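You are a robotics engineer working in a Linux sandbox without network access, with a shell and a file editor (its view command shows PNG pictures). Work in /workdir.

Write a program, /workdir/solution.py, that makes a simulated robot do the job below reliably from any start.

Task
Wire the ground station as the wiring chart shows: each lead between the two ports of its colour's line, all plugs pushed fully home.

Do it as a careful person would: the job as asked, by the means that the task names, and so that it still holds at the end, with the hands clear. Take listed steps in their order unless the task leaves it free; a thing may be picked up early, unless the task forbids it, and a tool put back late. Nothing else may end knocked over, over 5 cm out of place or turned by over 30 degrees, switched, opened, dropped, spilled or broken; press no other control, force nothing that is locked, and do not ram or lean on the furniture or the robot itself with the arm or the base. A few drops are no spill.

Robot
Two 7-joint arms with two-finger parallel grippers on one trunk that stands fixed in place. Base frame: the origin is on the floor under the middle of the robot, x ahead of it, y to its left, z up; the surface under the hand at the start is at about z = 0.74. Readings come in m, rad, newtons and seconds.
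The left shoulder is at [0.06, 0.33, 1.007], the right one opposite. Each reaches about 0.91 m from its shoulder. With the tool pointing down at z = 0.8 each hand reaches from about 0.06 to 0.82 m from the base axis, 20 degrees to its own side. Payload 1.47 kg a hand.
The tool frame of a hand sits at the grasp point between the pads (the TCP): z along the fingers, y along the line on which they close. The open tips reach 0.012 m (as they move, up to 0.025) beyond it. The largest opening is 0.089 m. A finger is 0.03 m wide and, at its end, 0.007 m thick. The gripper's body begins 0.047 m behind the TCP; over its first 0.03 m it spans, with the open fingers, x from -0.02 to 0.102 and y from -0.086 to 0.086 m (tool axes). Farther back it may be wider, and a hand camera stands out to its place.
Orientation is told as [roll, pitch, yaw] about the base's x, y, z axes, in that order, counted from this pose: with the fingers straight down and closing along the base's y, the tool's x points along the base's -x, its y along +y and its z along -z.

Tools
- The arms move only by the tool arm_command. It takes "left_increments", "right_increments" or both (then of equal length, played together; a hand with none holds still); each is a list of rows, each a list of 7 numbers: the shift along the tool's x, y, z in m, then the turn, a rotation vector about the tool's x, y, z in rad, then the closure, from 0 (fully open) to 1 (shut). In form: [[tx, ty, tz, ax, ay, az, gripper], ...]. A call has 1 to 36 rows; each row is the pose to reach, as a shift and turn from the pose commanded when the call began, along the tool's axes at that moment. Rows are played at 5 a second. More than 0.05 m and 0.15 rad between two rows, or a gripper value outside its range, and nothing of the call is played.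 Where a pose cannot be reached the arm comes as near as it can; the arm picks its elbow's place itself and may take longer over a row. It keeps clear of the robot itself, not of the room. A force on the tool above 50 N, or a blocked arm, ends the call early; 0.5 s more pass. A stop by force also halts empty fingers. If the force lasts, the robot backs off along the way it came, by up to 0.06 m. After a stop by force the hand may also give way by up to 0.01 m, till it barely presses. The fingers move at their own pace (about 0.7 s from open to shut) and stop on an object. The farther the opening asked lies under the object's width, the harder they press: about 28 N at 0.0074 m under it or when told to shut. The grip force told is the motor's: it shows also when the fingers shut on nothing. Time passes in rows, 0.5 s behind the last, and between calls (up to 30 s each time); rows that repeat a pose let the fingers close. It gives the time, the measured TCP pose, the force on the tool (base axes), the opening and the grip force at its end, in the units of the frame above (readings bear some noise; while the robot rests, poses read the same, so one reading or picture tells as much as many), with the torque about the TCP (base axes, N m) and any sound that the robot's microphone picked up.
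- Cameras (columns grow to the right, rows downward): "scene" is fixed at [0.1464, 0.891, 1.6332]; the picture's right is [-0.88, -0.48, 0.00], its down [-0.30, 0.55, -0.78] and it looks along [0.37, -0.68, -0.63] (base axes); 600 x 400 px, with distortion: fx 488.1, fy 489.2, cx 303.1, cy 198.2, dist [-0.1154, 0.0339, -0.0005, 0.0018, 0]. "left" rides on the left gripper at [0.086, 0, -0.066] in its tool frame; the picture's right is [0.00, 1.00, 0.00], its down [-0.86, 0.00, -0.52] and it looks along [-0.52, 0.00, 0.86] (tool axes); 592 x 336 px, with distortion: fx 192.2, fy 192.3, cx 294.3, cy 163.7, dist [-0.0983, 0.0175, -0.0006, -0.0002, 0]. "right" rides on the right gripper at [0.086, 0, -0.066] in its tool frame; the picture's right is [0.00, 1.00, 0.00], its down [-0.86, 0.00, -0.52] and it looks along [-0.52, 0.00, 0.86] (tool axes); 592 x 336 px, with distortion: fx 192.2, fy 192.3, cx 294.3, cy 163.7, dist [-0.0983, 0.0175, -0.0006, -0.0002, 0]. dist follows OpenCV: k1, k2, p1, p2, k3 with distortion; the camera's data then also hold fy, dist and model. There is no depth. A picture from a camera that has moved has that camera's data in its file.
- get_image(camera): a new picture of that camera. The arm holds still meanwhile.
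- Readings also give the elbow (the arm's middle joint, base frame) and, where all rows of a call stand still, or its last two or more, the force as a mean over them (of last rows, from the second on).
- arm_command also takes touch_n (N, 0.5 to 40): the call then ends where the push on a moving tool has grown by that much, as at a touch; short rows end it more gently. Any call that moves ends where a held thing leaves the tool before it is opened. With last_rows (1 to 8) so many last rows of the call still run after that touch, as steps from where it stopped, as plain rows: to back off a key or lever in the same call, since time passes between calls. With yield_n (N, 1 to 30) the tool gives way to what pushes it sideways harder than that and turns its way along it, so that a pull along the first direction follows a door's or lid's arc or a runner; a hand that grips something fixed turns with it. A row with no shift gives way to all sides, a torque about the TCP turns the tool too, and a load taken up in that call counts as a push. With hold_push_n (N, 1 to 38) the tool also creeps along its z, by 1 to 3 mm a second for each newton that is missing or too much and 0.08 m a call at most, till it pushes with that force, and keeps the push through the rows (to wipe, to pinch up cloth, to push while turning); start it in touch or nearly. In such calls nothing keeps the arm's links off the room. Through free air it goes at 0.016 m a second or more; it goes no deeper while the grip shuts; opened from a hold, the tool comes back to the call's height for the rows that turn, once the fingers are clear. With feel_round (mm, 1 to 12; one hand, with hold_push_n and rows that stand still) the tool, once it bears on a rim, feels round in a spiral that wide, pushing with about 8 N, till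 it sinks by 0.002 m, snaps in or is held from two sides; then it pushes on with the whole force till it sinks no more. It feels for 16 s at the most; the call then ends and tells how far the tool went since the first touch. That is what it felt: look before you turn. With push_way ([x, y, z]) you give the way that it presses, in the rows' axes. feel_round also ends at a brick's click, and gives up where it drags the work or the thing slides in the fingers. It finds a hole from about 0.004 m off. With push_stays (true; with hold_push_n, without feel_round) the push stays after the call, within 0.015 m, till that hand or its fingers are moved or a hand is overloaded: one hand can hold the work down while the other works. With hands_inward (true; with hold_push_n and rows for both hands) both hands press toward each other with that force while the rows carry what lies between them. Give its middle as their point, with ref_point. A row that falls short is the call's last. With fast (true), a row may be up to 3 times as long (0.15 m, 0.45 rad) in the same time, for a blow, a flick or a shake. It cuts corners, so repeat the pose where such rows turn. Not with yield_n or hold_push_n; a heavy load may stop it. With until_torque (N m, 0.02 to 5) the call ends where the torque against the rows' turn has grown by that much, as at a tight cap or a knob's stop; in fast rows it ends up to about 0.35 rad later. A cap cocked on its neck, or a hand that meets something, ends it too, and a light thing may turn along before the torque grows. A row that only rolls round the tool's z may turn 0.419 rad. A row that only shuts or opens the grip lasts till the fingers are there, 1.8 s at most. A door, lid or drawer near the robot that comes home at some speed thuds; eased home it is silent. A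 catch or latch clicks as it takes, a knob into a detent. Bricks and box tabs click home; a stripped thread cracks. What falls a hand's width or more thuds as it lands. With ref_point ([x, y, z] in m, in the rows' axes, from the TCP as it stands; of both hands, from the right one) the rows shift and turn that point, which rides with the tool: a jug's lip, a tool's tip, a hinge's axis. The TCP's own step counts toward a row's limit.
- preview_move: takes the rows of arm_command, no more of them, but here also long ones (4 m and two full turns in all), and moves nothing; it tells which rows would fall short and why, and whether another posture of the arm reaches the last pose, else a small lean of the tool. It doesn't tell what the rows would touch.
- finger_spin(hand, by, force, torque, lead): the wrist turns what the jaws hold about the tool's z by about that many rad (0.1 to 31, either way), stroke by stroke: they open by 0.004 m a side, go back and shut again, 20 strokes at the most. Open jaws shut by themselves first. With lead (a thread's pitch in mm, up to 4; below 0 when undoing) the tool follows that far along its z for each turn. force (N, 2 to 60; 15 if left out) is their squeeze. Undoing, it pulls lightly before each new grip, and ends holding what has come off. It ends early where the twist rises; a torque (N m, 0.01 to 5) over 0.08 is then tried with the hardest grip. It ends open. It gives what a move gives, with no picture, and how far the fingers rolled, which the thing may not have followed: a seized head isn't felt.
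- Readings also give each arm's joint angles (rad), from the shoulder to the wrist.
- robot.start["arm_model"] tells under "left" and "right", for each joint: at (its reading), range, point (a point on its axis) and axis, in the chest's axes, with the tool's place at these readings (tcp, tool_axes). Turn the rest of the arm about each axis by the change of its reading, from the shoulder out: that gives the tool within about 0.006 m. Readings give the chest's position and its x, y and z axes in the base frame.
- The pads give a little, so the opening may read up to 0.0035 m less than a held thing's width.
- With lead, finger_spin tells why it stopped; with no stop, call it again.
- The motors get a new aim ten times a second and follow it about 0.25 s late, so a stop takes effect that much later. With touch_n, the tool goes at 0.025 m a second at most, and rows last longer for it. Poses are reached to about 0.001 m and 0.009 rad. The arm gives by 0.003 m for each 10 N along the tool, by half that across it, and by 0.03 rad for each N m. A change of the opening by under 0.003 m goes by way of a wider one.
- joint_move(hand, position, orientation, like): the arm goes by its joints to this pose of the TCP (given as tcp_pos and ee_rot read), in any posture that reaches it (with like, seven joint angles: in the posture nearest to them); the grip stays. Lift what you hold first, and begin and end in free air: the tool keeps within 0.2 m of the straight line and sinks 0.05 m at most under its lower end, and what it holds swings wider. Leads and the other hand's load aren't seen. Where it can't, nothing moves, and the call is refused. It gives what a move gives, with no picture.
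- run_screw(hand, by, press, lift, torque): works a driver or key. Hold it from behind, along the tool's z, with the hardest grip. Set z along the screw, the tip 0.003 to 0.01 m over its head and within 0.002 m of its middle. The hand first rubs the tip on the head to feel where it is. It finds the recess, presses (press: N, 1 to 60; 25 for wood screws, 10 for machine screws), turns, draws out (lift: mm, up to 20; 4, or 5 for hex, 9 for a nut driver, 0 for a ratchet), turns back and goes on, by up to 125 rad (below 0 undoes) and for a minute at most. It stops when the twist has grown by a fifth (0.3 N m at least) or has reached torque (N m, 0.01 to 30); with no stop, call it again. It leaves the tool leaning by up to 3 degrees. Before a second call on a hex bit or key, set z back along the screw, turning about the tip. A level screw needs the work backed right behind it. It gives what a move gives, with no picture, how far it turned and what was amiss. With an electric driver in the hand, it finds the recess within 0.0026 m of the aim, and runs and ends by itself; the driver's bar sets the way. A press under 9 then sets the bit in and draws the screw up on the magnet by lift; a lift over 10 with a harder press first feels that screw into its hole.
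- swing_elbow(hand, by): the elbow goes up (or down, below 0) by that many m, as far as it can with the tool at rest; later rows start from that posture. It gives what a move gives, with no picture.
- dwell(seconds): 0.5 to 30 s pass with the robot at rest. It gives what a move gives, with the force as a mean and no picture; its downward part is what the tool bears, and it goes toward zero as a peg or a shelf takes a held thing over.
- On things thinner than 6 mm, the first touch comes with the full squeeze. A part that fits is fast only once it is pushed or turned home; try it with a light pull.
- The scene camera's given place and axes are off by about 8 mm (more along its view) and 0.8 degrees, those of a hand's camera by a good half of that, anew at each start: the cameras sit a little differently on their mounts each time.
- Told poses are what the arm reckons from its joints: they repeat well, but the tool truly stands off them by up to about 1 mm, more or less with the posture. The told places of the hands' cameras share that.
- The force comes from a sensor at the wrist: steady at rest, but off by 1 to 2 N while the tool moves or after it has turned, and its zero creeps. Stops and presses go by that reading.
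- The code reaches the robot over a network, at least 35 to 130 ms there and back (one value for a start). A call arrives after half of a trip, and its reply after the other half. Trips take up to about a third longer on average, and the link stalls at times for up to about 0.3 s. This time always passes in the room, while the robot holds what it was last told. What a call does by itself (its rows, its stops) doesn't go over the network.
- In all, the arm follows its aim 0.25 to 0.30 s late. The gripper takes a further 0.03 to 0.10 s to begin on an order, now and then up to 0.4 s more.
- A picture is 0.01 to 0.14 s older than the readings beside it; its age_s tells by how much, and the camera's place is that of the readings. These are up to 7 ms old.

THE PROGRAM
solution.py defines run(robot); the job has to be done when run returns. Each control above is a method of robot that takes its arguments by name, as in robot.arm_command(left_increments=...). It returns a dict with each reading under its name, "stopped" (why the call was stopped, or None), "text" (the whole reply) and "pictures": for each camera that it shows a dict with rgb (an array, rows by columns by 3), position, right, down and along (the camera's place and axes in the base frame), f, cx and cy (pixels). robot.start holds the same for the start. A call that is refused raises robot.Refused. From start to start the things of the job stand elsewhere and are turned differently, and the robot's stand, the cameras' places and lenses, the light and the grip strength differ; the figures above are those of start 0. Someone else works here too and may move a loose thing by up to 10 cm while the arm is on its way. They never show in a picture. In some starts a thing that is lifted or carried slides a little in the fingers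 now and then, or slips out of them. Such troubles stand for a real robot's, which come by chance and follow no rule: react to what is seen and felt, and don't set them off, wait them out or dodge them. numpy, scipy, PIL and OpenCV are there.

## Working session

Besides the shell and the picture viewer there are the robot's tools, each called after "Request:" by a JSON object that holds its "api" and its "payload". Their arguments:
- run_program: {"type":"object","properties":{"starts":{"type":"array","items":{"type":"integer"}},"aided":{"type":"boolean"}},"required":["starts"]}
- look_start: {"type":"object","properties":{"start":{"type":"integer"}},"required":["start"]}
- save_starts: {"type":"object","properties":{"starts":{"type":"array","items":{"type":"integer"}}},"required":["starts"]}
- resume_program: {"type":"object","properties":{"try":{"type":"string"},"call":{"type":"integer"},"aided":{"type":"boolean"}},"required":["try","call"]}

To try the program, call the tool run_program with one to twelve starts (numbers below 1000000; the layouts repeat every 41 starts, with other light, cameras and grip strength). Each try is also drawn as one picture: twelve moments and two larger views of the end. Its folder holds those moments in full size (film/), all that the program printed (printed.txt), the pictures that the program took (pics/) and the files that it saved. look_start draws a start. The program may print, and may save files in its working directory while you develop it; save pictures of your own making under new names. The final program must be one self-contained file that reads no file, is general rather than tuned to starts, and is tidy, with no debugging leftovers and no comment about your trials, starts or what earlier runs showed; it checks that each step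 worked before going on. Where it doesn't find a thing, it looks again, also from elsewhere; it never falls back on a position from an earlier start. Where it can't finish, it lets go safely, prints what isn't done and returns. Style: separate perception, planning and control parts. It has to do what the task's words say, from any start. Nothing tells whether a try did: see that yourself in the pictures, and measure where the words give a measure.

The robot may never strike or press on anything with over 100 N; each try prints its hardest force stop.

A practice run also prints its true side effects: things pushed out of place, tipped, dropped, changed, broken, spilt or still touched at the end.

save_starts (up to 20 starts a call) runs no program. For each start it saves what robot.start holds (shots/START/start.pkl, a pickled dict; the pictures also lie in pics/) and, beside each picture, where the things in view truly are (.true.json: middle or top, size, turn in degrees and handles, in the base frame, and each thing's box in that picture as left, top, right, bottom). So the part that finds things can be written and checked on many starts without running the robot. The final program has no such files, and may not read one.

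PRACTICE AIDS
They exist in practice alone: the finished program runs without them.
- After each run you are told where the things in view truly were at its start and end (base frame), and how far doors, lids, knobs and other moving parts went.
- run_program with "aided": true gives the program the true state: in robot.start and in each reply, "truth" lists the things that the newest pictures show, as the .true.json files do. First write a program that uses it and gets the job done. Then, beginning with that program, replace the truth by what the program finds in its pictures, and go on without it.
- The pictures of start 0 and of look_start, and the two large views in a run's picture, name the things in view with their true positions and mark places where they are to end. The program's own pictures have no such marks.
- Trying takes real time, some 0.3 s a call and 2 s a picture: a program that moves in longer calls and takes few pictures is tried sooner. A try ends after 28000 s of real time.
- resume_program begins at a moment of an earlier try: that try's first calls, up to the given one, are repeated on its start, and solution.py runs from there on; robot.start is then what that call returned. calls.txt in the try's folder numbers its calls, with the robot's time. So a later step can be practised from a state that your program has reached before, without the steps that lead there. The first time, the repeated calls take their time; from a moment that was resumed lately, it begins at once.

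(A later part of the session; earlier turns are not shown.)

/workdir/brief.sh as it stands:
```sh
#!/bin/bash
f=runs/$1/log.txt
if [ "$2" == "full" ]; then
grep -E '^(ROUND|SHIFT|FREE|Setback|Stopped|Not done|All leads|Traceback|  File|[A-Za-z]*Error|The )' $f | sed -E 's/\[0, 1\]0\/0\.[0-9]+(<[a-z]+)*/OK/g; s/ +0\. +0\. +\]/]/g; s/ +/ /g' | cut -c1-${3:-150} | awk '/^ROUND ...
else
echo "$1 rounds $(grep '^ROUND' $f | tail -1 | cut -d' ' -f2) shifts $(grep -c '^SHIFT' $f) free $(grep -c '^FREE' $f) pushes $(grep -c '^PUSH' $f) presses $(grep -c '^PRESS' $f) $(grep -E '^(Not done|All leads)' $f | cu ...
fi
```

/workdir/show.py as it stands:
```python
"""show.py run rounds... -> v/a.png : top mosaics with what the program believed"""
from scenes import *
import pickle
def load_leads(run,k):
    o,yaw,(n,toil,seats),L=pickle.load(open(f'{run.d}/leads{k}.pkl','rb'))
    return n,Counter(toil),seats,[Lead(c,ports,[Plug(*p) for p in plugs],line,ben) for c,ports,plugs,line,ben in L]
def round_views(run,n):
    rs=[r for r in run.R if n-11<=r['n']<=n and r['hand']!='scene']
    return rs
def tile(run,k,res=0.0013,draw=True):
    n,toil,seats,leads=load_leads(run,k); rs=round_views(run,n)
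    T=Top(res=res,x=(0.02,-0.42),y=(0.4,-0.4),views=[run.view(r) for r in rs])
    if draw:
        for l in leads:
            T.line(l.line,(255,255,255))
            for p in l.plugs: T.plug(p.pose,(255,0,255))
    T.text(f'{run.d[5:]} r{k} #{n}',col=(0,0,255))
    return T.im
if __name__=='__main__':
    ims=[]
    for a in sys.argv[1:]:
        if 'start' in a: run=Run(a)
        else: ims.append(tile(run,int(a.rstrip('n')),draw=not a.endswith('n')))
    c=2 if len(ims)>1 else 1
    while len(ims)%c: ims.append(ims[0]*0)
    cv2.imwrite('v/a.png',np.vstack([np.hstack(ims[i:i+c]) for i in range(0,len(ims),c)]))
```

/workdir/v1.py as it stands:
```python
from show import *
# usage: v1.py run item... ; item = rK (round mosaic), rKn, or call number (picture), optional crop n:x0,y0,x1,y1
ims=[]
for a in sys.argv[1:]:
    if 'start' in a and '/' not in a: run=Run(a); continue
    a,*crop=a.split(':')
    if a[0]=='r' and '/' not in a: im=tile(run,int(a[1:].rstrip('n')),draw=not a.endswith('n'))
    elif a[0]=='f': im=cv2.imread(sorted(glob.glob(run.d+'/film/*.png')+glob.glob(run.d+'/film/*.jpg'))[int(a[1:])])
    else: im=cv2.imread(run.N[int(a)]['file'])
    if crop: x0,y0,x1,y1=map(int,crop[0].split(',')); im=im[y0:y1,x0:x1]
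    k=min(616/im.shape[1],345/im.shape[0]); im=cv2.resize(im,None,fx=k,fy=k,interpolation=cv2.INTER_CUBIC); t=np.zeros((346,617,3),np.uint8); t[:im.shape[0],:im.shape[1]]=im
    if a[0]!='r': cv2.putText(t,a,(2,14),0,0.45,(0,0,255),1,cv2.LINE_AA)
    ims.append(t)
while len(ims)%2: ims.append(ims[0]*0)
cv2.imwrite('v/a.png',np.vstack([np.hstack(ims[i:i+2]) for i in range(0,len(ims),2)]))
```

Request:
{"api": "run_program", "payload": {"starts": [12,16,49,48,55,13,15,17,18,19,84,44], "aided": true}}

```text
start 12: the program ran to its end; ended at 1407 s after 1036 calls; force stops 0; side effects: none; picture: runs/017_start12/film.png
truly, at the start (base frame, m): red lead middle [0.329, 0.003, 0.744]; red plug middle [0.45, 0.039, 0.746], turned -82.0 degrees; red plug middle [0.45, -0.01, 0.746], turned -88.0 degrees; blue lead middle [0.334, -0.209, 0.743]; blue plug middle [0.457, -0.189, 0.746], turned -93.0 degrees; blue plug middle [0.454, -0.241, 0.746], turned -93.0 degrees; black lead middle [0.333, 0.072, 0.743]; black plug middle [0.436, 0.157, 0.746], turned -61.0 degrees; black plug middle [0.442, 0.106, 0.746], turned -56.0 degrees; yellow lead middle [0.342, -0.072, 0.744]; yellow plug middle [0.466, -0.093, 0.746], turned -111.0 degrees; yellow plug middle [0.449, -0.142, 0.746], turned -112.0 degrees; green lead middle [0.294, 0.303, 0.743]; green plug middle [0.417, 0.272, 0.746], turned -116.0 degrees; green plug middle [0.394, 0.226, 0.746], turned -116.0 degrees; signal booster middle [0.33, 0.454, 0.769], turned -90.0 degrees
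truly, at the end (base frame, m): red lead middle [0.408, 0.113, 0.757]; red plug middle [0.525, 0.086, 0.774], turned 90.0 degrees; red plug middle [0.525, 0.16, 0.774], turned 90.0 degrees; blue lead middle [0.366, 0.067, 0.75]; blue plug middle [0.412, 0.182, 0.746], turned -61.0 degrees; blue plug middle [0.524, 0.042, 0.773], turned -91.0 degrees; black lead middle [0.425, -0.13, 0.757]; black plug middle [0.525, -0.002, 0.774], turned -90.0 degrees; black plug middle [0.525, -0.258, 0.774], turned -90.0 degrees; yellow lead middle [0.439, 0.084, 0.764]; yellow plug middle [0.527, 0.236, 0.774], turned -90.0 degrees; yellow plug middle [0.527, -0.07, 0.774], turned -90.0 degrees; green lead middle [0.406, -0.158, 0.757]; green plug middle [0.527, -0.114, 0.774], turned -90.0 degrees; green plug middle [0.527, -0.21, 0.774], turned -90.0 degrees; signal booster middle [0.33, 0.454, 0.769], turned -90.0 degrees

start 16: the program ran to its end; ended at 1112 s after 819 calls; force stops 0; side effects: none; picture: runs/017_start16/film.png
truly, at the start (base frame, m): red lead middle [0.357, 0.055, 0.743]; red plug middle [0.478, 0.082, 0.746], turned -83.0 degrees; red plug middle [0.479, 0.03, 0.746], turned -89.0 degrees; blue lead middle [0.411, -0.23, 0.743]; blue plug middle [0.52, -0.171, 0.746], turned -73.0 degrees; blue plug middle [0.535, -0.221, 0.746], turned -73.0 degrees; black lead middle [0.403, 0.071, 0.743]; black plug middle [0.502, 0.112, 0.746], turned -93.0 degrees; black plug middle [0.541, 0.063, 0.746], turned -81.0 degrees; yellow lead middle [0.418, -0.096, 0.743]; yellow plug middle [0.54, -0.064, 0.746], turned -87.0 degrees; yellow plug middle [0.543, -0.116, 0.746], turned -87.0 degrees; green lead middle [0.306, 0.169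, 0.743]; green plug middle [0.425, 0.214, 0.746], turned -81.0 degrees; green plug middle [0.433, 0.162, 0.746], turned -81.0 degrees; signal booster middle [0.38, 0.504, 0.769], turned -90.0 degrees
truly, at the end (base frame, m): red lead middle [0.456, 0.175, 0.754]; red plug middle [0.575, 0.21, 0.774], turned -90.0 degrees; red plug middle [0.575, 0.136, 0.774], turned -90.0 degrees; blue lead middle [0.47, 0.211, 0.76]; blue plug middle [0.575, 0.33, 0.774], turned -90.0 degrees; blue plug middle [0.575, 0.092, 0.774], turned -90.0 degrees; black lead middle [0.474, -0.08, 0.762]; black plug middle [0.575, 0.048, 0.774], turned -90.0 degrees; black plug middle [0.574, -0.208, 0.775], turned -90.0 degrees; yellow lead middle [0.49, 0.133, 0.762]; yellow plug middle [0.577, 0.286, 0.774], turned -90.0 degrees; yellow plug middle [0.577, -0.02, 0.774], turned -90.0 degrees; green lead middle [0.456, -0.113, 0.756]; green plug middle [0.577, -0.064, 0.774], turned -90.0 degrees; green plug middle [0.577, -0.16, 0.774], turned -90.0 degrees

start 49: the program ran to its end; ended at 1087 s after 822 calls; force stops 0; side effects: none; picture: runs/017_start49/film.png
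truly, at the start (base frame, m): red lead middle [0.346, -0.016, 0.743]; red plug middle [0.46, 0.035, 0.746], turned -78.0 degrees; red plug middle [0.47, -0.016, 0.746], turned -78.0 degrees; blue lead middle [0.276, -0.17, 0.743]; blue plug middle [0.401, -0.177, 0.746], turned -105.0 degrees; blue plug middle [0.387, -0.227, 0.746], turned -105.0 degrees; black lead middle [0.337, 0.143, 0.743]; black plug middle [0.459, 0.167, 0.746], turned -91.0 degrees; black plug middle [0.458, 0.115, 0.746], turned -91.0 degrees; yellow lead middle [0.324, -0.05, 0.744]; yellow plug middle [0.449, -0.075, 0.746], turned -111.0 degrees; yellow plug middle [0.427, -0.122, 0.746], turned -114.0 degrees; green lead middle [0.363, 0.257, 0.743]; green plug middle [0.475, 0.316, 0.746], turned -74.0 degrees; green plug middle [0.489, 0.266, 0.746], turned -74.0 degrees; signal booster middle [0.33, 0.454, 0.769], turned -90.0 degrees
truly, at the end (base frame, m): red lead middle [0.406, 0.127, 0.755]; red plug middle [0.525, 0.16, 0.774], turned -90.0 degrees; red plug middle [0.525, 0.086, 0.774], turned -90.0 degrees; blue lead middle [0.42, 0.161, 0.76]; blue plug middle [0.525, 0.28, 0.774], turned -91.0 degrees; blue plug middle [0.525, 0.042, 0.774], turned -90.0 degrees; black lead middle [0.424, -0.13, 0.761]; black plug middle [0.525, -0.002, 0.774], turned -91.0 degrees; black plug middle [0.525, -0.258, 0.774], turned -90.0 degrees; yellow lead middle [0.439, 0.084, 0.762]; yellow plug middle [0.527, 0.236, 0.774], turned -90.0 degrees; yellow plug middle [0.527, -0.07, 0.774], turned -91.0 degrees; green lead middle [0.406, -0.159, 0.756]; green plug middle [0.527, -0.114, 0.774], turned -90.0 degrees; green plug middle [0.527, -0.21, 0.774], turned -91.0 degrees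; wiring chart middle [0.775, 0.066, 0.903], turned -90.0 degrees

start 48: the program ran to its end; ended at 1098 s after 855 calls; force stops 0; side effects: none; picture: runs/017_start48/film.png
truly, at the start (base frame, m): red lead middle [0.345, -0.007, 0.743]; red plug middle [0.464, 0.03, 0.746], turned -80.0 degrees; red plug middle [0.469, -0.023, 0.746], turned -84.0 degrees; blue lead middle [0.365, -0.162, 0.743]; blue plug middle [0.479, -0.213, 0.746], turned -125.0 degrees; blue plug middle [0.447, -0.254, 0.746], turned -129.0 degrees; black lead middle [0.358, 0.179, 0.743]; black plug middle [0.481, 0.161, 0.746], turned -110.0 degrees; black plug middle [0.463, 0.112, 0.746], turned -110.0 degrees; yellow lead middle [0.336, -0.068, 0.743]; yellow plug middle [0.461, -0.067, 0.746], turned -103.0 degrees; yellow plug middle [0.455, -0.117, 0.746], turned -102.0 degrees; green lead middle [0.334, 0.331, 0.743]; green plug middle [0.453, 0.288, 0.746], turned -121.0 degrees; green plug middle [0.426, 0.244, 0.746], turned -121.0 degrees; wiring chart middle [0.767, 0.084, 0.903], turned -95.0 degrees
truly, at the end (base frame, m): red lead middle [0.406, 0.121, 0.754]; red plug middle [0.525, 0.16, 0.774], turned -90.0 degrees; red plug middle [0.525, 0.086, 0.774], turned -90.0 degrees; blue lead middle [0.42, 0.162, 0.76]; blue plug middle [0.525, 0.28, 0.774], turned -90.0 degrees; blue plug middle [0.525, 0.042, 0.774], turned -90.0 degrees; black lead middle [0.424, -0.129, 0.761]; black plug middle [0.525, -0.002, 0.774], turned -90.0 degrees; black plug middle [0.525, -0.258, 0.774], turned -90.0 degrees; yellow lead middle [0.439, 0.084, 0.762]; yellow plug middle [0.527, 0.236, 0.774], turned -90.0 degrees; yellow plug middle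 [0.527, -0.07, 0.774], turned -91.0 degrees; green lead middle [0.406, -0.159, 0.755]; green plug middle [0.527, -0.114, 0.774], turned -90.0 degrees; green plug middle [0.527, -0.21, 0.774], turned -90.0 degrees; signal booster middle [0.33, 0.454, 0.769], turned -90.0 degrees

start 55: the program ran to its end; ended at 1747 s after 1282 calls; force stops 0; side effects: none; picture: runs/017_start55/film.png
truly, at the start (base frame, m): red lead middle [0.421, -0.016, 0.744]; red plug middle [0.528, 0.043, 0.746], turned -74.0 degrees; red plug middle [0.543, -0.008, 0.746], turned -74.0 degrees; blue lead middle [0.424, -0.292, 0.743]; blue plug middle [0.541, -0.251, 0.746], turned -83.0 degrees; blue plug middle [0.548, -0.303, 0.746], turned -83.0 degrees; black lead middle [0.326, 0.132, 0.745]; black plug middle [0.45, 0.126, 0.746], turned -105.0 degrees; black plug middle [0.436, 0.075, 0.746], turned -105.0 degrees; yellow lead middle [0.295, -0.02, 0.742]; yellow plug middle [0.419, 0.006, 0.746], turned -90.0 degrees; yellow plug middle [0.419, -0.047, 0.746], turned -90.0 degrees; green lead middle [0.357, 0.149, 0.743]; green plug middle [0.454, 0.231, 0.746], turned -61.0 degrees; green plug middle [0.479, 0.185, 0.746], turned -61.0 degrees; signal booster middle [0.38, 0.454, 0.769], turned -90.0 degrees
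truly, at the end (base frame, m): red lead middle [0.457, 0.119, 0.754]; red plug middle [0.575, 0.16, 0.774], turned -90.0 degrees; red plug middle [0.575, 0.086, 0.774], turned -90.0 degrees; blue lead middle [0.47, 0.162, 0.759]; blue plug middle [0.575, 0.28, 0.774], turned -89.0 degrees; blue plug middle [0.575, 0.042, 0.774], turned -90.0 degrees; black lead middle [0.474, -0.13, 0.762]; black plug middle [0.575, -0.002, 0.774], turned -90.0 degrees; black plug middle [0.575, -0.258, 0.774], turned -90.0 degrees; yellow lead middle [0.49, 0.083, 0.762]; yellow plug middle [0.577, 0.236, 0.774], turned -90.0 degrees; yellow plug middle [0.577, -0.07, 0.774], turned -90.0 degrees; green lead middle [0.456, -0.164, 0.756]; green plug middle [0.577, -0.114, 0.774], turned -90.0 degrees; green plug middle [0.577, -0.21, 0.774], turned -90.0 degrees; signal booster middle [0.38, 0.454, 0.769], turned -90.0 degrees

start 13: the program ran to its end; ended at 1130 s after 831 calls; force stops 0; side effects: none; picture: runs/017_start13/film.png
truly, at the start (base frame, m): red lead middle [0.337, 0.037, 0.743]; red plug middle [0.45, 0.089, 0.746], turned -77.0 degrees; red plug middle [0.461, 0.038, 0.746], turned -77.0 degrees; blue lead middle [0.365, -0.235, 0.743]; blue plug middle [0.468, -0.164, 0.746], turned -68.0 degrees; blue plug middle [0.487, -0.213, 0.746], turned -68.0 degrees; black lead middle [0.326, 0.19, 0.743]; black plug middle [0.45, 0.199, 0.746], turned -98.0 degrees; black plug middle [0.443, 0.147, 0.746], turned -98.0 degrees; yellow lead middle [0.363, -0.157, 0.743]; yellow plug middle [0.455, -0.072, 0.746], turned -58.0 degrees; yellow plug middle [0.483, -0.116, 0.746], turned -58.0 degrees; green lead middle [0.315, 0.283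, 0.743]; green plug middle [0.439, 0.308, 0.746], turned -90.0 degrees; green plug middle [0.439, 0.256, 0.746], turned -90.0 degrees; wiring chart middle [0.759, 0.021, 0.903], turned -95.0 degrees
truly, at the end (base frame, m): red lead middle [0.405, 0.176, 0.754]; red plug middle [0.525, 0.21, 0.774], turned -89.0 degrees; red plug middle [0.525, 0.136, 0.774], turned -89.0 degrees; blue lead middle [0.42, 0.211, 0.759]; blue plug middle [0.525, 0.33, 0.774], turned -89.0 degrees; blue plug middle [0.525, 0.092, 0.774], turned -89.0 degrees; black lead middle [0.424, -0.08, 0.76]; black plug middle [0.525, 0.048, 0.774], turned -89.0 degrees; black plug middle [0.525, -0.208, 0.774], turned -90.0 degrees; yellow lead middle [0.439, 0.133, 0.765]; yellow plug middle [0.527, 0.286, 0.774], turned -89.0 degrees; yellow plug middle [0.527, -0.02, 0.774], turned -90.0 degrees; green lead middle [0.406, -0.109, 0.755]; green plug middle [0.527, -0.064, 0.774], turned -90.0 degrees; green plug middle [0.527, -0.16, 0.774], turned -90.0 degrees; signal booster middle [0.33, 0.504, 0.769], turned -90.0 degrees

start 15: the program ran to its end; ended at 1767 s after 1308 calls; force stops 1, the hardest at 50 N; side effects: none; picture: runs/017_start15/film.png
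truly, at the start (base frame, m): red lead middle [0.336, -0.03, 0.743]; red plug middle [0.442, 0.034, 0.746], turned -71.0 degrees; red plug middle [0.459, -0.015, 0.746], turned -71.0 degrees; blue lead middle [0.258, -0.193, 0.743]; blue plug middle [0.382, -0.18, 0.746], turned -96.0 degrees; blue plug middle [0.376, -0.232, 0.746], turned -96.0 degrees; black lead middle [0.339, 0.127, 0.743]; black plug middle [0.458, 0.162, 0.746], turned -86.0 degrees; black plug middle [0.462, 0.11, 0.746], turned -86.0 degrees; yellow lead middle [0.368, -0.172, 0.743]; yellow plug middle [0.487, -0.13, 0.746], turned -83.0 degrees; yellow plug middle [0.494, -0.182, 0.746], turned -83.0 degrees; green lead middle [0.273, 0.239, 0.743]; green plug middle [0.398, 0.263, 0.746], turned -91.0 degrees; green plug middle [0.397, 0.211, 0.746], turned -91.0 degrees; signal booster middle [0.33, 0.454, 0.769], turned -90.0 degrees
truly, at the end (base frame, m): red lead middle [0.406, 0.127, 0.755]; red plug middle [0.524, 0.16, 0.774], turned -90.0 degrees; red plug middle [0.525, 0.086, 0.774], turned -90.0 degrees; blue lead middle [0.454, 0.164, 0.769]; blue plug middle [0.525, 0.28, 0.774], turned -90.0 degrees; blue plug middle [0.525, 0.042, 0.774], turned -91.0 degrees; black lead middle [0.275, -0.075, 0.743]; black plug middle [0.351, 0.016, 0.746], turned -64.0 degrees; black plug middle [0.414, -0.06, 0.746], turned -74.0 degrees; yellow lead middle [0.439, 0.082, 0.763]; yellow plug middle [0.527, 0.236, 0.774], turned -90.0 degrees; yellow plug middle [0.527, -0.07, 0.774], turned -90.0 degrees; green lead middle [0.404, -0.039, 0.755]; green plug middle [0.527, -0.114, 0.774], turned -90.0 degrees; green plug middle [0.377, -0.146, 0.746], turned -165.0 degrees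; signal booster middle [0.33, 0.454, 0.769], turned -90.0 degrees

start 17: the program ran to its end; ended at 1108 s after 826 calls; force stops 0; side effects: none; picture: runs/017_start17/film.png
truly, at the start (base frame, m): red lead middle [0.455, 0.173, 0.743]; red plug middle [0.577, 0.146, 0.746], turned -115.0 degrees; red plug middle [0.555, 0.098, 0.746], turned -115.0 degrees; blue lead middle [0.442, -0.143, 0.743]; blue plug middle [0.566, -0.14, 0.746], turned -101.0 degrees; blue plug middle [0.557, -0.191, 0.746], turned -101.0 degrees; black lead middle [0.412, 0.273, 0.744]; black plug middle [0.533, 0.257, 0.746], turned -109.0 degrees; black plug middle [0.519, 0.207, 0.746], turned -109.0 degrees; yellow lead middle [0.433, -0.006, 0.743]; yellow plug middle [0.559, -0.01, 0.746], turned -104.0 degrees; yellow plug middle [0.547, -0.06, 0.746], turned -104.0 degrees; green lead middle [0.397, 0.345, 0.744]; green plug middle [0.524, 0.373, 0.746], turned -83.0 degrees; green plug middle [0.516, 0.325, 0.746], turned -89.0 degrees; signal booster middle [0.43, 0.554, 0.769], turned -90.0 degrees
truly, at the end (base frame, m): red lead middle [0.506, 0.226, 0.754]; red plug middle [0.625, 0.26, 0.774], turned -90.0 degrees; red plug middle [0.625, 0.186, 0.774], turned -90.0 degrees; blue lead middle [0.52, 0.262, 0.76]; blue plug middle [0.625, 0.38, 0.774], turned -90.0 degrees; blue plug middle [0.625, 0.142, 0.774], turned -90.0 degrees; black lead middle [0.524, -0.03, 0.761]; black plug middle [0.625, 0.098, 0.774], turned -90.0 degrees; black plug middle [0.625, -0.158, 0.774], turned -90.0 degrees; yellow lead middle [0.54, 0.183, 0.762]; yellow plug middle [0.627, 0.336, 0.774], turned -90.0 degrees; yellow plug middle [0.627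, 0.03, 0.774], turned -90.0 degrees; green lead middle [0.506, -0.061, 0.756]; green plug middle [0.627, -0.014, 0.774], turned -90.0 degrees; green plug middle [0.627, -0.11, 0.774], turned -90.0 degrees; signal booster middle [0.43, 0.554, 0.769], turned -90.0 degrees

start 18: the program ran to its end; ended at 1130 s after 848 calls; force stops 0; side effects: none; picture: runs/017_start18/film.png
truly, at the start (base frame, m): red lead middle [0.353, 0.038, 0.743]; red plug middle [0.476, 0.02, 0.746], turned -110.0 degrees; red plug middle [0.457, -0.029, 0.746], turned -110.0 degrees; blue lead middle [0.29, -0.239, 0.744]; blue plug middle [0.413, -0.226, 0.746], turned -96.0 degrees; blue plug middle [0.408, -0.277, 0.746], turned -96.0 degrees; black lead middle [0.279, 0.133, 0.745]; black plug middle [0.402, 0.149, 0.746], turned -94.0 degrees; black plug middle [0.399, 0.102, 0.746], turned -92.0 degrees; yellow lead middle [0.368, -0.194, 0.743]; yellow plug middle [0.46, -0.108, 0.746], turned -59.0 degrees; yellow plug middle [0.488, -0.152, 0.746], turned -59.0 degrees; green lead middle [0.349, 0.145, 0.743]; green plug middle [0.452, 0.217, 0.746], turned -75.0 degrees; green plug middle [0.473, 0.169, 0.746], turned -65.0 degrees; wiring chart middle [0.779, 0.192, 0.903], turned -92.0 degrees
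truly, at the end (base frame, m): red lead middle [0.406, 0.127, 0.755]; red plug middle [0.525, 0.16, 0.774], turned -90.0 degrees; red plug middle [0.525, 0.086, 0.774], turned -90.0 degrees; blue lead middle [0.42, 0.161, 0.76]; blue plug middle [0.525, 0.28, 0.774], turned -90.0 degrees; blue plug middle [0.525, 0.042, 0.774], turned -90.0 degrees; black lead middle [0.425, -0.128, 0.756]; black plug middle [0.525, -0.002, 0.774], turned -91.0 degrees; black plug middle [0.525, -0.258, 0.774], turned -91.0 degrees; yellow lead middle [0.439, 0.083, 0.764]; yellow plug middle [0.527, 0.236, 0.774], turned -90.0 degrees; yellow plug middle [0.527, -0.07, 0.774], turned -91.0 degrees; green lead middle [0.406, -0.16, 0.757]; green plug middle [0.527, -0.114, 0.774], turned -91.0 degrees; green plug middle [0.527, -0.21, 0.774], turned -91.0 degrees; signal booster middle [0.33, 0.454, 0.769], turned -90.0 degrees

start 19: the program ran to its end; ended at 1136 s after 844 calls; force stops 0; side effects: none; picture: runs/017_start19/film.png
truly, at the start (base frame, m): red lead middle [0.364, -0.026, 0.743]; red plug middle [0.469, 0.041, 0.746], turned -69.0 degrees; red plug middle [0.487, -0.007, 0.746], turned -70.0 degrees; blue lead middle [0.321, -0.312, 0.743]; blue plug middle [0.412, -0.227, 0.746], turned -59.0 degrees; blue plug middle [0.439, -0.272, 0.746], turned -59.0 degrees; black lead middle [0.307, 0.064, 0.743]; black plug middle [0.399, 0.147, 0.746], turned -60.0 degrees; black plug middle [0.425, 0.102, 0.746], turned -60.0 degrees; yellow lead middle [0.309, -0.109, 0.743]; yellow plug middle [0.429, -0.121, 0.746], turned -111.0 degrees; yellow plug middle [0.424, -0.171, 0.746], turned -115.0 degrees; green lead middle [0.301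, 0.243, 0.743]; green plug middle [0.427, 0.243, 0.746], turned -102.0 degrees; green plug middle [0.416, 0.192, 0.746], turned -102.0 degrees; wiring chart middle [0.779, 0.056, 0.903], turned -91.0 degrees
truly, at the end (base frame, m): red lead middle [0.406, 0.126, 0.754]; red plug middle [0.525, 0.16, 0.774], turned -89.0 degrees; red plug middle [0.525, 0.086, 0.774], turned -89.0 degrees; blue lead middle [0.42, 0.16, 0.76]; blue plug middle [0.525, 0.28, 0.774], turned -89.0 degrees; blue plug middle [0.525, 0.042, 0.774], turned -89.0 degrees; black lead middle [0.424, -0.129, 0.761]; black plug middle [0.525, -0.002, 0.774], turned -90.0 degrees; black plug middle [0.525, -0.258, 0.774], turned -90.0 degrees; yellow lead middle [0.439, 0.083, 0.762]; yellow plug middle [0.527, 0.236, 0.774], turned -89.0 degrees; yellow plug middle [0.527, -0.07, 0.774], turned -90.0 degrees; green lead middle [0.406, -0.161, 0.755]; green plug middle [0.527, -0.114, 0.774], turned -90.0 degrees; green plug middle [0.527, -0.21, 0.774], turned -90.0 degrees; wiring chart middle [0.779, 0.056, 0.903], turned -91.0 degrees

start 84: the program ran to its end; ended at 1690 s after 1305 calls; force stops 1, the hardest at 50 N; side effects: none; picture: runs/017_start84/film.png
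truly, at the start (base frame, m): red lead middle [0.312, 0.022, 0.743]; red plug middle [0.437, 0.02, 0.746], turned -103.0 degrees; red plug middle [0.425, -0.031, 0.746], turned -103.0 degrees; blue lead middle [0.308, -0.171, 0.744]; blue plug middle [0.429, -0.205, 0.746], turned -117.0 degrees; blue plug middle [0.402, -0.25, 0.746], turned -114.0 degrees; black lead middle [0.332, 0.159, 0.743]; black plug middle [0.456, 0.16, 0.746], turned -101.0 degrees; black plug middle [0.446, 0.109, 0.746], turned -101.0 degrees; yellow lead middle [0.316, -0.139, 0.744]; yellow plug middle [0.436, -0.1, 0.746], turned -86.0 degrees; yellow plug middle [0.442, -0.152, 0.746], turned -86.0 degrees; green lead middle [0.33, 0.259, 0.743]; green plug middle [0.455, 0.278, 0.746], turned -93.0 degrees; green plug middle [0.452, 0.226, 0.746], turned -93.0 degrees; signal booster middle [0.33, 0.454, 0.769], turned -90.0 degrees
truly, at the end (base frame, m): red lead middle [0.405, 0.126, 0.757]; red plug middle [0.525, 0.16, 0.774], turned -90.0 degrees; red plug middle [0.525, 0.086, 0.774], turned -90.0 degrees; blue lead middle [0.421, 0.162, 0.757]; blue plug middle [0.525, 0.28, 0.774], turned -90.0 degrees; blue plug middle [0.525, 0.042, 0.774], turned -90.0 degrees; black lead middle [0.424, -0.129, 0.76]; black plug middle [0.525, -0.002, 0.774], turned -91.0 degrees; black plug middle [0.525, -0.258, 0.774], turned -91.0 degrees; yellow lead middle [0.439, 0.085, 0.765]; yellow plug middle [0.527, -0.069, 0.774], turned 89.0 degrees; yellow plug middle [0.527, 0.236, 0.774], turned 90.0 degrees; green lead middle [0.408, -0.15, 0.754]; green plug middle [0.527, -0.114, 0.774], turned -91.0 degrees; green plug middle [0.527, -0.21, 0.774], turned -91.0 degrees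; wiring chart middle [0.777, 0.074, 0.903], turned -88.0 degrees

start 44: the program ran to its end; ended at 1074 s after 825 calls; force stops 0; side effects: none; picture: runs/017_start44/film.png
truly, at the start (base frame, m): red lead middle [0.417, -0.097, 0.743]; red plug middle [0.537, -0.064, 0.746], turned -87.0 degrees; red plug middle [0.54, -0.116, 0.746], turned -87.0 degrees; blue lead middle [0.432, -0.342, 0.743]; blue plug middle [0.556, -0.334, 0.746], turned -98.0 degrees; blue plug middle [0.548, -0.385, 0.746], turned -98.0 degrees; black lead middle [0.412, 0.012, 0.743]; black plug middle [0.535, 0.026, 0.746], turned -96.0 degrees; black plug middle [0.53, -0.026, 0.746], turned -96.0 degrees; yellow lead middle [0.349, -0.19, 0.742]; yellow plug middle [0.471, -0.158, 0.746], turned -87.0 degrees; yellow plug middle [0.474, -0.21, 0.746], turned -87.0 degrees; green lead middle [0.375, 0.182, 0.743]; green plug middle [0.496, 0.146, 0.746], turned -119.0 degrees; green plug middle [0.471, 0.1, 0.746], turned -119.0 degrees; signal booster middle [0.43, 0.354, 0.769], turned -90.0 degrees
truly, at the end (base frame, m): red lead middle [0.506, 0.026, 0.755]; red plug middle [0.625, 0.06, 0.774], turned -90.0 degrees; red plug middle [0.625, -0.014, 0.774], turned -89.0 degrees; blue lead middle [0.52, 0.061, 0.76]; blue plug middle [0.625, 0.18, 0.774], turned -90.0 degrees; blue plug middle [0.625, -0.058, 0.774], turned -89.0 degrees; black lead middle [0.524, -0.23, 0.762]; black plug middle [0.625, -0.102, 0.774], turned -89.0 degrees; black plug middle [0.625, -0.358, 0.774], turned -89.0 degrees; yellow lead middle [0.54, -0.017, 0.763]; yellow plug middle [0.627, 0.136, 0.774], turned -90.0 degrees; yellow plug middle [0.627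, -0.17, 0.774], turned -90.0 degrees; green lead middle [0.506, -0.264, 0.756]; green plug middle [0.627, -0.214, 0.774], turned -89.0 degrees; green plug middle [0.627, -0.31, 0.774], turned -90.0 degrees; signal booster middle [0.43, 0.354, 0.769], turned -90.0 degrees
```

```bash
cd /workdir; for d in runs/017_*; do ./brief.sh $(basename $d); done; python3 t11.py 017
```

```text
017_start12 rounds 35 shifts 9 free 2 pushes 18 presses 0 Not done: 1 a finger came down on something. 15 no step is within reach. 1 the black lead is no longer where it was seen. 1 the fingers shut to 0.0 mm.
017_start13 rounds 18 shifts 7 free 0 pushes 20 presses 10 All leads
017_start15 rounds 35 shifts 27 free 1 pushes 15 presses 0 Not done: 4 a finger came down on something. 1 no step is within reach. 4 the fingers shut to 0.0 mm.
017_start16 rounds 18 shifts 6 free 1 pushes 22 presses 10 All leads
017_start17 rounds 18 shifts 7 free 0 pushes 20 presses 10 All leads
017_start18 rounds 18 shifts 7 free 0 pushes 20 presses 15 All leads
017_start19 rounds 19 shifts 7 free 1 pushes 20 presses 10 All leads
017_start44 rounds 18 shifts 6 free 1 pushes 23 presses 10 All leads
017_start48 rounds 19 shifts 8 free 0 pushes 21 presses 10 All leads
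017_start49 rounds 18 shifts 6 free 1 pushes 21 presses 10 All leads
017_start55 rounds 31 shifts 5 free 15 pushes 20 presses 10 All leads
017_start84 rounds 29 shifts 14 free 4 pushes 22 presses 10 All leads
017_start13 0 black left snap 51 off 0.000 spot [-0.34 -0.14] 0.0 before [-0.1 -0.1] after [ 0.19  0.04 -0.02] [ 0.19 -0.05  3.07]
017_start16 0 black left snap 51 off 0.013 spot [-0.315  0.26 ] 0.0 before [-0.   0.1] after [0.17 0.05 0.15] [ 0.19 -0.03  3.05]
017_start19 0 black right snap 52 off 0.000 spot [-0.315 -0.2  ] -0.4 before [0.6 0.6] after [0.19 0.03 3.08] [ 0.18 -0.05 -0.12]
017_start49 6 black right snap 273 off 0.000 spot [-0.285 -0.22 ] -0.0 before [0. 0.] after [0.19 0.05 3.01] [ 0.18 -0.05 -0.01]
017_start84 1 black left snap 82 off 0.000 spot [-0.34  0.04] -0.4 before [-0.2 -0.2] after [ 0.18  0.05 -3.1 ] [ 0.19 -0.05 -0.04]
99 94 [ 0.1825  0.044  -0.0207  0.1835 -0.0443 -0.0001] [0.0106 0.0117 0.0911 0.0105 0.0096 0.0778]
```

```bash
cd /workdir && ./brief.sh 017_start12 full 140 6 22; echo; ./brief.sh 017_start15 full 140 0 36 | grep -v "^ROUND" | cut -c1-100
```

```text
ROUND 6 262 red[1]1/0.38 yellow[]2/0.38 green[]2/0.39 blue[]2/0.39<bla black[]2/0.41
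ROUND 7 302 redOK yellow[]2/0.39 green[]2/0.38 blue[]2/0.39<bla black[]2/0.38
ROUND 8 342 redOK yellow[1]1/0.38 green[]2/0.39 blue[]2/0.39<bla black[]2/0.41
ROUND 9 383 redOK yellowOK green[]2/0.38 blue[]2/0.39<bla black[]2/0.38
SHIFT black right [-0.3392 -0.1858 0.0255 -1.6957] [-0.34 -0.12 0.0295 -1.1708]
Setback: the black lead is no longer where it was seen.
ROUND 10 405 redOK yellowOK green[]2/0.38 blue[]2/0.39<bla black[]2/0.39
SHIFT black right [-0.332 -0.1979 0.0255 -1.5778] [-0.34 -0.12 0.0295 -1.1708]
Setback: the fingers shut to 0.0 mm.
ROUND 11 432 redOK yellowOK green[]2/0.38 blue[]2/0.38<bla black[]2/0.35<blu
FREE blue left [-0.1905 -0.2492 0.0255 3.0831] [-0.2086 -0.1815 0.0295 3.0831]
ROUND 12 464 redOK yellowOK green[]2/0.39 blue[]2/0.38<bla black[]2/0.40<blu
SHIFT blue right [-0.2847 -0.1683 0.0255 -1.9285] [-0.315 0.12 0.0295 -1.5708]
ROUND 13 500 redOK yellowOK green[]2/0.39 blue[]2/0.39 black[]2/0.38
ROUND 14 540 redOK yellowOK green[]2/0.39 blue[]2/0.39 black[1]1/0.38
Setback: a finger came down on something.
ROUND 15 570 redOK yellowOK green[]2/0.39 blue[]2/0.39 black[1]1/0.38
ROUND 16 611 redOK yellowOK green[]2/0.39 blue[]2/0.39 blackOK
SHIFT green left [-0.2991 0.3397 0.0255 0.4241] [-0.315 -0.16 0.0295 1.9708]
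ROUND 17 653 redOK yellowOK green[]2/0.39 blue[]2/0.39 blackOK
SHIFT green right [-0.3062 -0.18 0.0255 -0.775] [-0.315 -0.12 0.0295 -1.9708]
ROUND 18 688 redOK yellowOK green[]2/0.39 blue[]2/0.39 blackOK
ROUND 19 728 redOK yellowOK green[0]1/0.39 blue[]2/0.39 blackOK
ROUND 20 768 redOK yellowOK greenOK blue[]2/0.38 blackOK
ROUND 21 808 redOK yellowOK greenOK blue[1]1/0.38 blackOK
Setback: no step is within reach.
ROUND 22 824 redOK yellowOK greenOK blue[1]1/0.38 blackOK
Setback: no step is within reach.

SHIFT black right [-0.2738 0.1113 0.0255 -1.4532] [-0.285 -0.28 0.0295 -1.5708]
FREE yellow right [-0.1974 -0.1566 0.0255 -2.9694] [-0.1974 -0.0866 0.0295 -2.9694]
SHIFT yellow right [-0.247 -0.1362 0.0255 -1.416] [-0.315 -0.06 0.0295 -1.5708]
SHIFT black right [-0.2905 -0.277 0.0255 -1.54] [-0.34 -0.12 0.0295 -1.1708]
SHIFT blue left [-0.3557 -0.1942 0.0255 1.4852] [-0.315 0.1 0.0295 1.5708]
Setback: the fingers shut to 0.0 mm.
SHIFT blue left [-0.3555 -0.1943 0.0255 1.4941] [-0.315 0.1 0.0295 1.5708]
Setback: a finger came down on something.
SHIFT blue left [-0.3554 -0.1939 0.0255 1.4643] [-0.315 0.1 0.0295 1.5708]
Setback: the fingers shut to 0.0 mm.
SHIFT blue left [-0.3515 -0.1826 0.0255 1.0267] [-0.315 0.1 0.0295 1.5708]
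Setback: a finger came down on something.
SHIFT blue left [-0.3555 -0.1941 0.0255 -1.6478] [-0.315 0.1 0.0295 -1.5708]
Setback: the fingers shut to 0.0 mm.
SHIFT blue left [-0.3512 -0.2111 0.0255 2.1416] [-0.315 0.1 0.0295 1.5708]
Setback: a finger came down on something.
SHIFT blue left [-0.3558 -0.1939 0.0255 -1.6818] [-0.315 0.1 0.0295 -1.5708]
Setback: the fingers shut to 0.0 mm.
SHIFT blue left [-0.3559 -0.1941 0.0255 1.4794] [-0.315 0.1 0.0295 1.5708]
Setback: a finger came down on something.
SHIFT green right [-0.3359 0.2416 0.0255 -2.0093] [-0.285 -0.24 0.0295 -1.5708]
SHIFT green right [-0.2852 -0.2605 0.0255 -1.1994] [-0.285 -0.24 0.0295 -1.5708]
SHIFT green right [-0.2822 -0.2607 0.0255 -0.9542] [-0.285 -0.24 0.0295 -1.5708]
SHIFT green right [-0.2894 -0.2021 0.0255 -2.0999] [-0.285 -0.24 0.0295 -1.5708]
SHIFT green right [-0.2863 -0.2617 0.0255 -1.1738] [-0.285 -0.24 0.0295 -1.5708]
SHIFT green right [-0.2739 -0.2022 0.0255 -2.6746] [-0.285 -0.24 0.0295 -1.5708]
SHIFT green right [-0.2884 -0.2727 0.0255 -1.2369] [-0.285 -0.24 0.0295 -1.5708]
SHIFT green right [-0.2866 -0.2591 0.0255 -1.1673] [-0.285 -0.24 0.0295 -1.5708]
SHIFT green right [-0.2783 -0.1994 0.0255 -2.3655] [-0.285 -0.24 0.0295 -1.5708]
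SHIFT green right [-0.2876 -0.2646 0.0255 -1.2937] [-0.285 -0.24 0.0295 -1.5708]
SHIFT green right [-0.2879 -0.259 0.0255 -1.2202] [-0.285 -0.24 0.0295 -1.5708]
SHIFT green right [-0.2829 -0.2026 0.0255 -2.2379] [-0.285 -0.24 0.0295 -1.5708]
SHIFT green right [-0.2893 -0.2595 0.0255 -1.3303] [-0.285 -0.24 0.0295 -1.5708]
SHIFT green right [-0.2837 -0.2622 0.0255 -1.0365] [-0.285 -0.24 0.0295 -1.5708]
SHIFT green right [-0.2862 -0.2035 0.0255 -2.0949] [-0.285 -0.24 0.0295 -1.5708]
SHIFT green right [-0.2865 -0.2625 0.0255 -1.1464] [-0.285 -0.24 0.0295 -1.5708]
Setback: no step is within reach.
Not done: the red lead's left plug is not pressed home; the red lead's right plug is not pressed hom
```

```bash
cd /workdir && python3 v1.py 017_start12 r10 r22 017_start15 r7 r21 r22 r35; grep -A14 "^ROUND 22 " runs/017_start12/log.txt | cut -c1-170 | grep -v candidate | head -12; grep -E "^(ROUND|AGENDA)" runs/017_start15/log.txt | sed -n '40,50p' | cut -c1-170
```

```text
ROUND 22 824 red[0, 1]0/0.38<yel yellow[0, 1]0/0.39<blu<bla green[0, 1]0/0.39 blue[1]1/0.38 black[0, 1]0/0.38<gre
AGENDA 8.0 blue:seat0
AGENDA 9.0 blue:seat0
AGENDA 10.0 blue:seat0
AGENDA 11.0 blue:seat0
AGENDA 12.0 blue:seat0
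AGENDA 13.0 blue:seat0
AGENDA 14.0 blue:seat0
AGENDA 15.0 blue:seat0
Setback: no step is within reach.
  #825 arm t=1164.8 real=1666 l [0.4239,0.0878,0.9908] [-0.003,-0.098,0.0] F[0.2,-0.2,0.1] w0.0228 e1.30    
  #826 joi t=1166.2 real=1667 l [0.3995,0.2197,0.9997] [0.0,0.004,0.0] F[0.6,0.2,0.0] w0.0228 e1.27 {'hand': 'left', 'position': [0.4, 0.22, 1.0], 'orientation': [0, 0, 0
AGENDA 5.59 green:(-0.285,-0.24,0.0) blue:(-0.340,0.18,0.4) green:seat0 blue:seat0 black:seat0
ROUND 20 762 red[0, 1]0/0.39<yel yellow[0, 1]0/0.39 green[]2/0.38 blue[]2/0.39<gre black[]2/0.38
AGENDA 5.74 green:(-0.285,-0.24,0.0) blue:(-0.340,0.18,0.4) green:seat0 blue:seat0 black:seat0
ROUND 21 797 red[0, 1]0/0.39<yel yellow[0, 1]0/0.39 green[]2/0.38 blue[]2/0.39<gre black[]2/0.41
AGENDA 6.14 green:(-0.285,-0.24,0.0) blue:(-0.340,0.18,0.4) green:seat0 blue:seat0 black:seat0
ROUND 22 833 red[0, 1]0/0.39<yel yellow[0, 1]0/0.39 green[]2/0.39 blue[]2/0.39<gre black[]2/0.38
AGENDA 6.03 green:(-0.285,-0.24,0.0) blue:(-0.340,0.18,0.4) green:seat0 blue:seat0 black:seat0
ROUND 23 868 red[0, 1]0/0.39<yel yellow[0, 1]0/0.39 green[]2/0.38 blue[]2/0.39<gre black[]2/0.38
AGENDA 6.26 green:(-0.285,-0.24,0.0) blue:(-0.340,0.18,0.4) green:seat0 blue:seat0 black:seat0
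ROUND 24 903 red[0, 1]0/0.39<yel yellow[0, 1]0/0.39 green[]2/0.39 blue[]2/0.39<gre black[]2/0.41
AGENDA 6.49 green:(-0.285,-0.24,0.0) blue:(-0.340,0.18,0.4) green:seat0 blue:seat0 black:seat0
```

View /workdir/v/a.png

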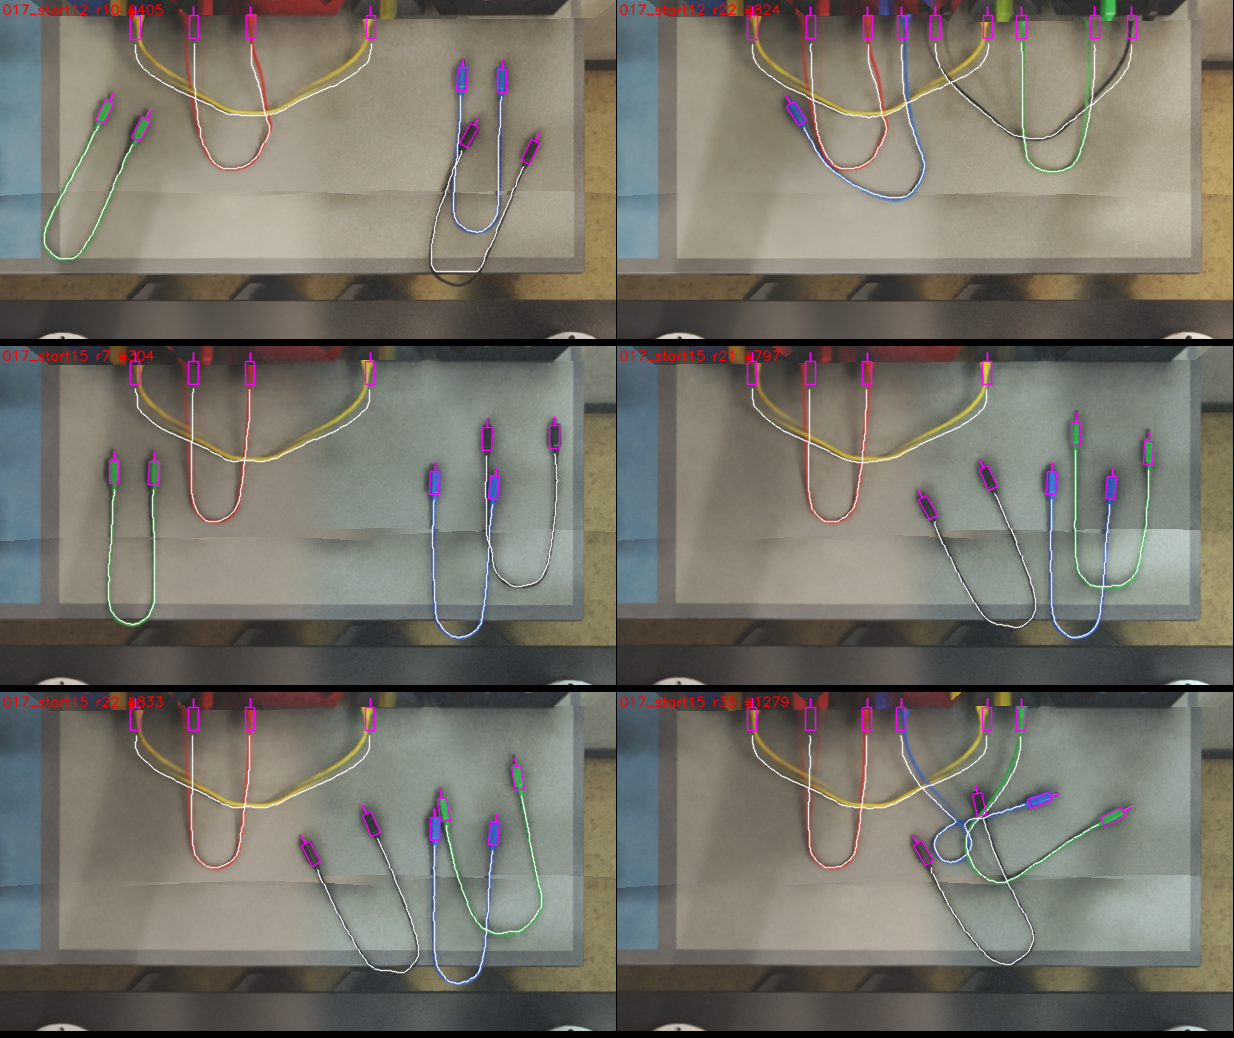

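```bash
cd /workdir && grep -A12 "^SHIFT blue left" runs/017_start15/log.txt | grep -v image | cut -c1-330 | sed -n '1,8p;14,20p' | sed -E 's/real=[0-9]+//'; for s in 15 84; do grep -B4 "passed 50\|tool passed" runs/017_start$s/log.txt | cut -c1-250| sed -E 's/real=[0-9]+//'; done; ./brief.sh 017_start55 full 130 10 31 | tail -32 | cut -c1-110
```

```text
SHIFT blue left [-0.3557 -0.1942  0.0255  1.4852  0.      0.    ] [-0.315   0.1     0.0295  1.5708  0.      0.    ]
  #353 arm t=455.1  l [0.181,-0.1854,0.8363] [-0.004,-0.002,1.492] F[0.3,0.4,-1.9] w0.0227 e1.26    
CONFIRM blue 0.7209302325581395 1.0000001230547504
  #355 arm t=456.4  l [0.1812,-0.1861,0.7832] [-0.002,-0.002,1.492] F[0.5,0.4,-1.3] w0.0227 e1.25    
  #356 arm t=458.6  l [0.1813,-0.1853,0.7684] [-0.004,-0.002,1.492] F[0.3,-0.2,-0.2] w0.0227 e1.24 {'touch_n': 3}   left hand out of reach, approached as far as the arm can: row 8 (row 8: the arm would meet the robot's body; short by 0.003 m and 0.0 rad)
  #357 arm t=459.3  l [0.1813,-0.1854,0.7686] [-0.004,-0.002,1.492] F[0.3,-0.1,-0.1] w0.0227 e1.24    
  #358 arm t=460.5  l [0.1814,-0.1854,0.7686] [-0.004,-0.002,1.492] F[0.2,-0.2,-0.1] w0.0 e1.24    
  #359 arm t=461.6  l [0.1814,-0.1854,0.7686] [-0.004,-0.002,1.492] F[0.2,-0.1,-0.2] w0.0227 e1.24    
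SHIFT blue left [-0.3555 -0.1943  0.0255  1.4941  0.      0.    ] [-0.315   0.1     0.0295  1.5708  0.      0.    ]
  #388 arm t=494.9  l [0.1799,-0.1852,0.8375] [0.002,-0.002,1.494] F[0.2,0.1,-0.2] w0.0227 e1.26    
CONFIRM blue 0.7209302325581395 1.0000001230547504
  #390 arm t=496.3  l [0.1799,-0.1856,0.7849] [0.002,-0.002,1.496] F[0.3,-0.3,-0.2] w0.0227 e1.25    
  #391 arm t=498.4  l [0.1794,-0.1851,0.7691] [0.002,-0.002,1.494] F[-0.1,0.1,0.0] w0.0227 e1.24 {'touch_n': 3}   left hand out of reach, approached as far as the arm can: row 8 (row 8: the arm would meet the robot's body; short by 0.003 m and 0.0 rad)
Setback: a finger came down on something.
  #392 arm t=500.2  l [0.1796,-0.1841,0.99] [0.002,-0.002,1.496] F[0.1,-0.1,-0.6] w0.0227 e1.28    
  #909 arm t=1201.9  r [0.2577,-0.1894,0.836] [0.0,-0.003,-2.358] F[1.5,-0.6,-0.3] w0.023 e1.28    
  #910 image right [ 0.3196 -0.1284  0.9028]
CONFIRM green 0.6585365853658537 1.000000047095028
  #911 arm t=1203.3  r [0.257,-0.1896,0.783] [0.0,-0.005,-2.358] F[1.0,-0.2,0.1] w0.023 e1.30    
  #912 arm t=1205.9  r [0.2574,-0.1889,0.7654] [0.0,-0.005,-2.358] F[-0.1,-0.6,-0.2] w0.023 e1.30 {'touch_n': 3}  stopped in row 10 (right hand): the force on the tool passed its limit at 50 N (the readings are from after th 
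  #598 arm t=799.1  r [0.2157,-0.1733,0.8365] [0.0,0.003,-1.883] F[-0.3,-0.4,-0.4] w0.0231 e1.26    
  #599 image right [ 0.2426 -0.0923  0.9018]
CONFIRM green 0.6818181818181818 1.0000001059638128
  #600 arm t=800.4  r [0.2162,-0.1726,0.7832] [0.0,0.002,-1.883] F[-0.3,-0.4,-0.4] w0.0231 e1.29    
  #601 arm t=802.8  r [0.216,-0.1733,0.7654] [0.0,0.003,-1.883] F[0.2,0.2,0.1] w0.0231 e1.30 {'touch_n': 3}  stopped in row 10 (right hand): the force on the tool passed its limit at 50 N (the readings are from after th 
FREE blue right [-0.2545 -0.2205 0.0255 -1.8109] [-0.2792 -0.1958 0.0295 -1.8109]
ROUND 14 618 redOK yellowOK greenOK blue[]2/0.39 black[]2/0.38
FREE blue right [-0.2836 -0.1992 0.0255 -1.9373] [-0.3174 -0.2082 0.0295 -1.9373]
ROUND 15 649 redOK yellowOK greenOK blue[]2/0.39 black[]2/0.38
FREE blue right [-0.3202 -0.2062 0.0255 -1.9995] [-0.2852 -0.2062 0.0295 -1.9995]
ROUND 16 680 redOK yellowOK greenOK blue[]2/0.38<gre black[]2/0.38
FREE blue right [-0.2904 -0.2012 0.0255 -2.0566] [-0.2554 -0.2012 0.0295 -2.0566]
ROUND 17 711 redOK yellowOK greenOK blue[]2/0.38<gre black[]2/0.38
FREE blue right [-0.2593 -0.197 0.0255 -2.1292] [-0.2943 -0.197 0.0295 -2.1292]
ROUND 18 742 redOK yellowOK greenOK blue[]2/0.39<gre black[]2/0.38
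FREE blue right [-0.2974 -0.1936 0.0255 -2.209] [-0.2624 -0.1936 0.0295 -2.209]
ROUND 19 773 redOK yellowOK greenOK blue[]2/0.39<gre black[]2/0.38
FREE blue right [-0.2665 -0.1891 0.0255 -2.2933] [-0.3015 -0.1891 0.0295 -2.2933]
ROUND 20 804 redOK yellowOK greenOK blue[]2/0.39 black[]2/0.38
FREE blue right [-0.3039 -0.1835 0.0255 -2.259] [-0.2736 -0.201 0.0295 -2.259]
ROUND 21 835 redOK yellowOK greenOK blue[]2/0.39<gre black[]2/0.38
FREE blue right [-0.2774 -0.1962 0.0255 -2.3183] [-0.3124 -0.1962 0.0295 -2.3183]
ROUND 22 866 redOK yellowOK greenOK blue[]2/0.39 black[]2/0.38
FREE blue right [-0.3125 -0.1902 0.0255 -2.2782] [-0.2775 -0.1902 0.0295 -2.2782]
ROUND 23 897 redOK yellowOK greenOK blue[]2/0.39<gre black[]2/0.38
FREE blue right [-0.2815 -0.1863 0.0255 -2.3156] [-0.2477 -0.1772 0.0295 -2.3156]
ROUND 24 928 redOK yellowOK greenOK blue[]2/0.38<gre black[]2/0.38
FREE blue right [-0.2505 -0.1749 0.0255 -2.4166] [-0.2505 -0.0749 0.0295 -2.4166]
ROUND 25 959 redOK yellowOK greenOK blue[]2/0.38<gre black[]2/0.38<blu
SHIFT blue left [-0.252 -0.0718 0.0255 0.6939] [-0.34 0.26 0.0295 1.5708]
ROUND 26 995 redOK yellowOK greenOK blue[]2/0.39 black[]2/0.38
ROUND 27 1035 redOK yellowOK greenOK blue[0]1/0.39 black[]2/0.38
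ROUND 28 1075 redOK yellowOK greenOK blueOK black[]2/0.38
ROUND 29 1115 redOK yellowOK greenOK blueOK black[0]1/0.39
ROUND 30 1155 redOK yellowOK greenOK blueOK blackOK
ROUND 31 1278 redOK yellowOK greenOK blueOK blackOK
All leads are wired as the chart shows.
```

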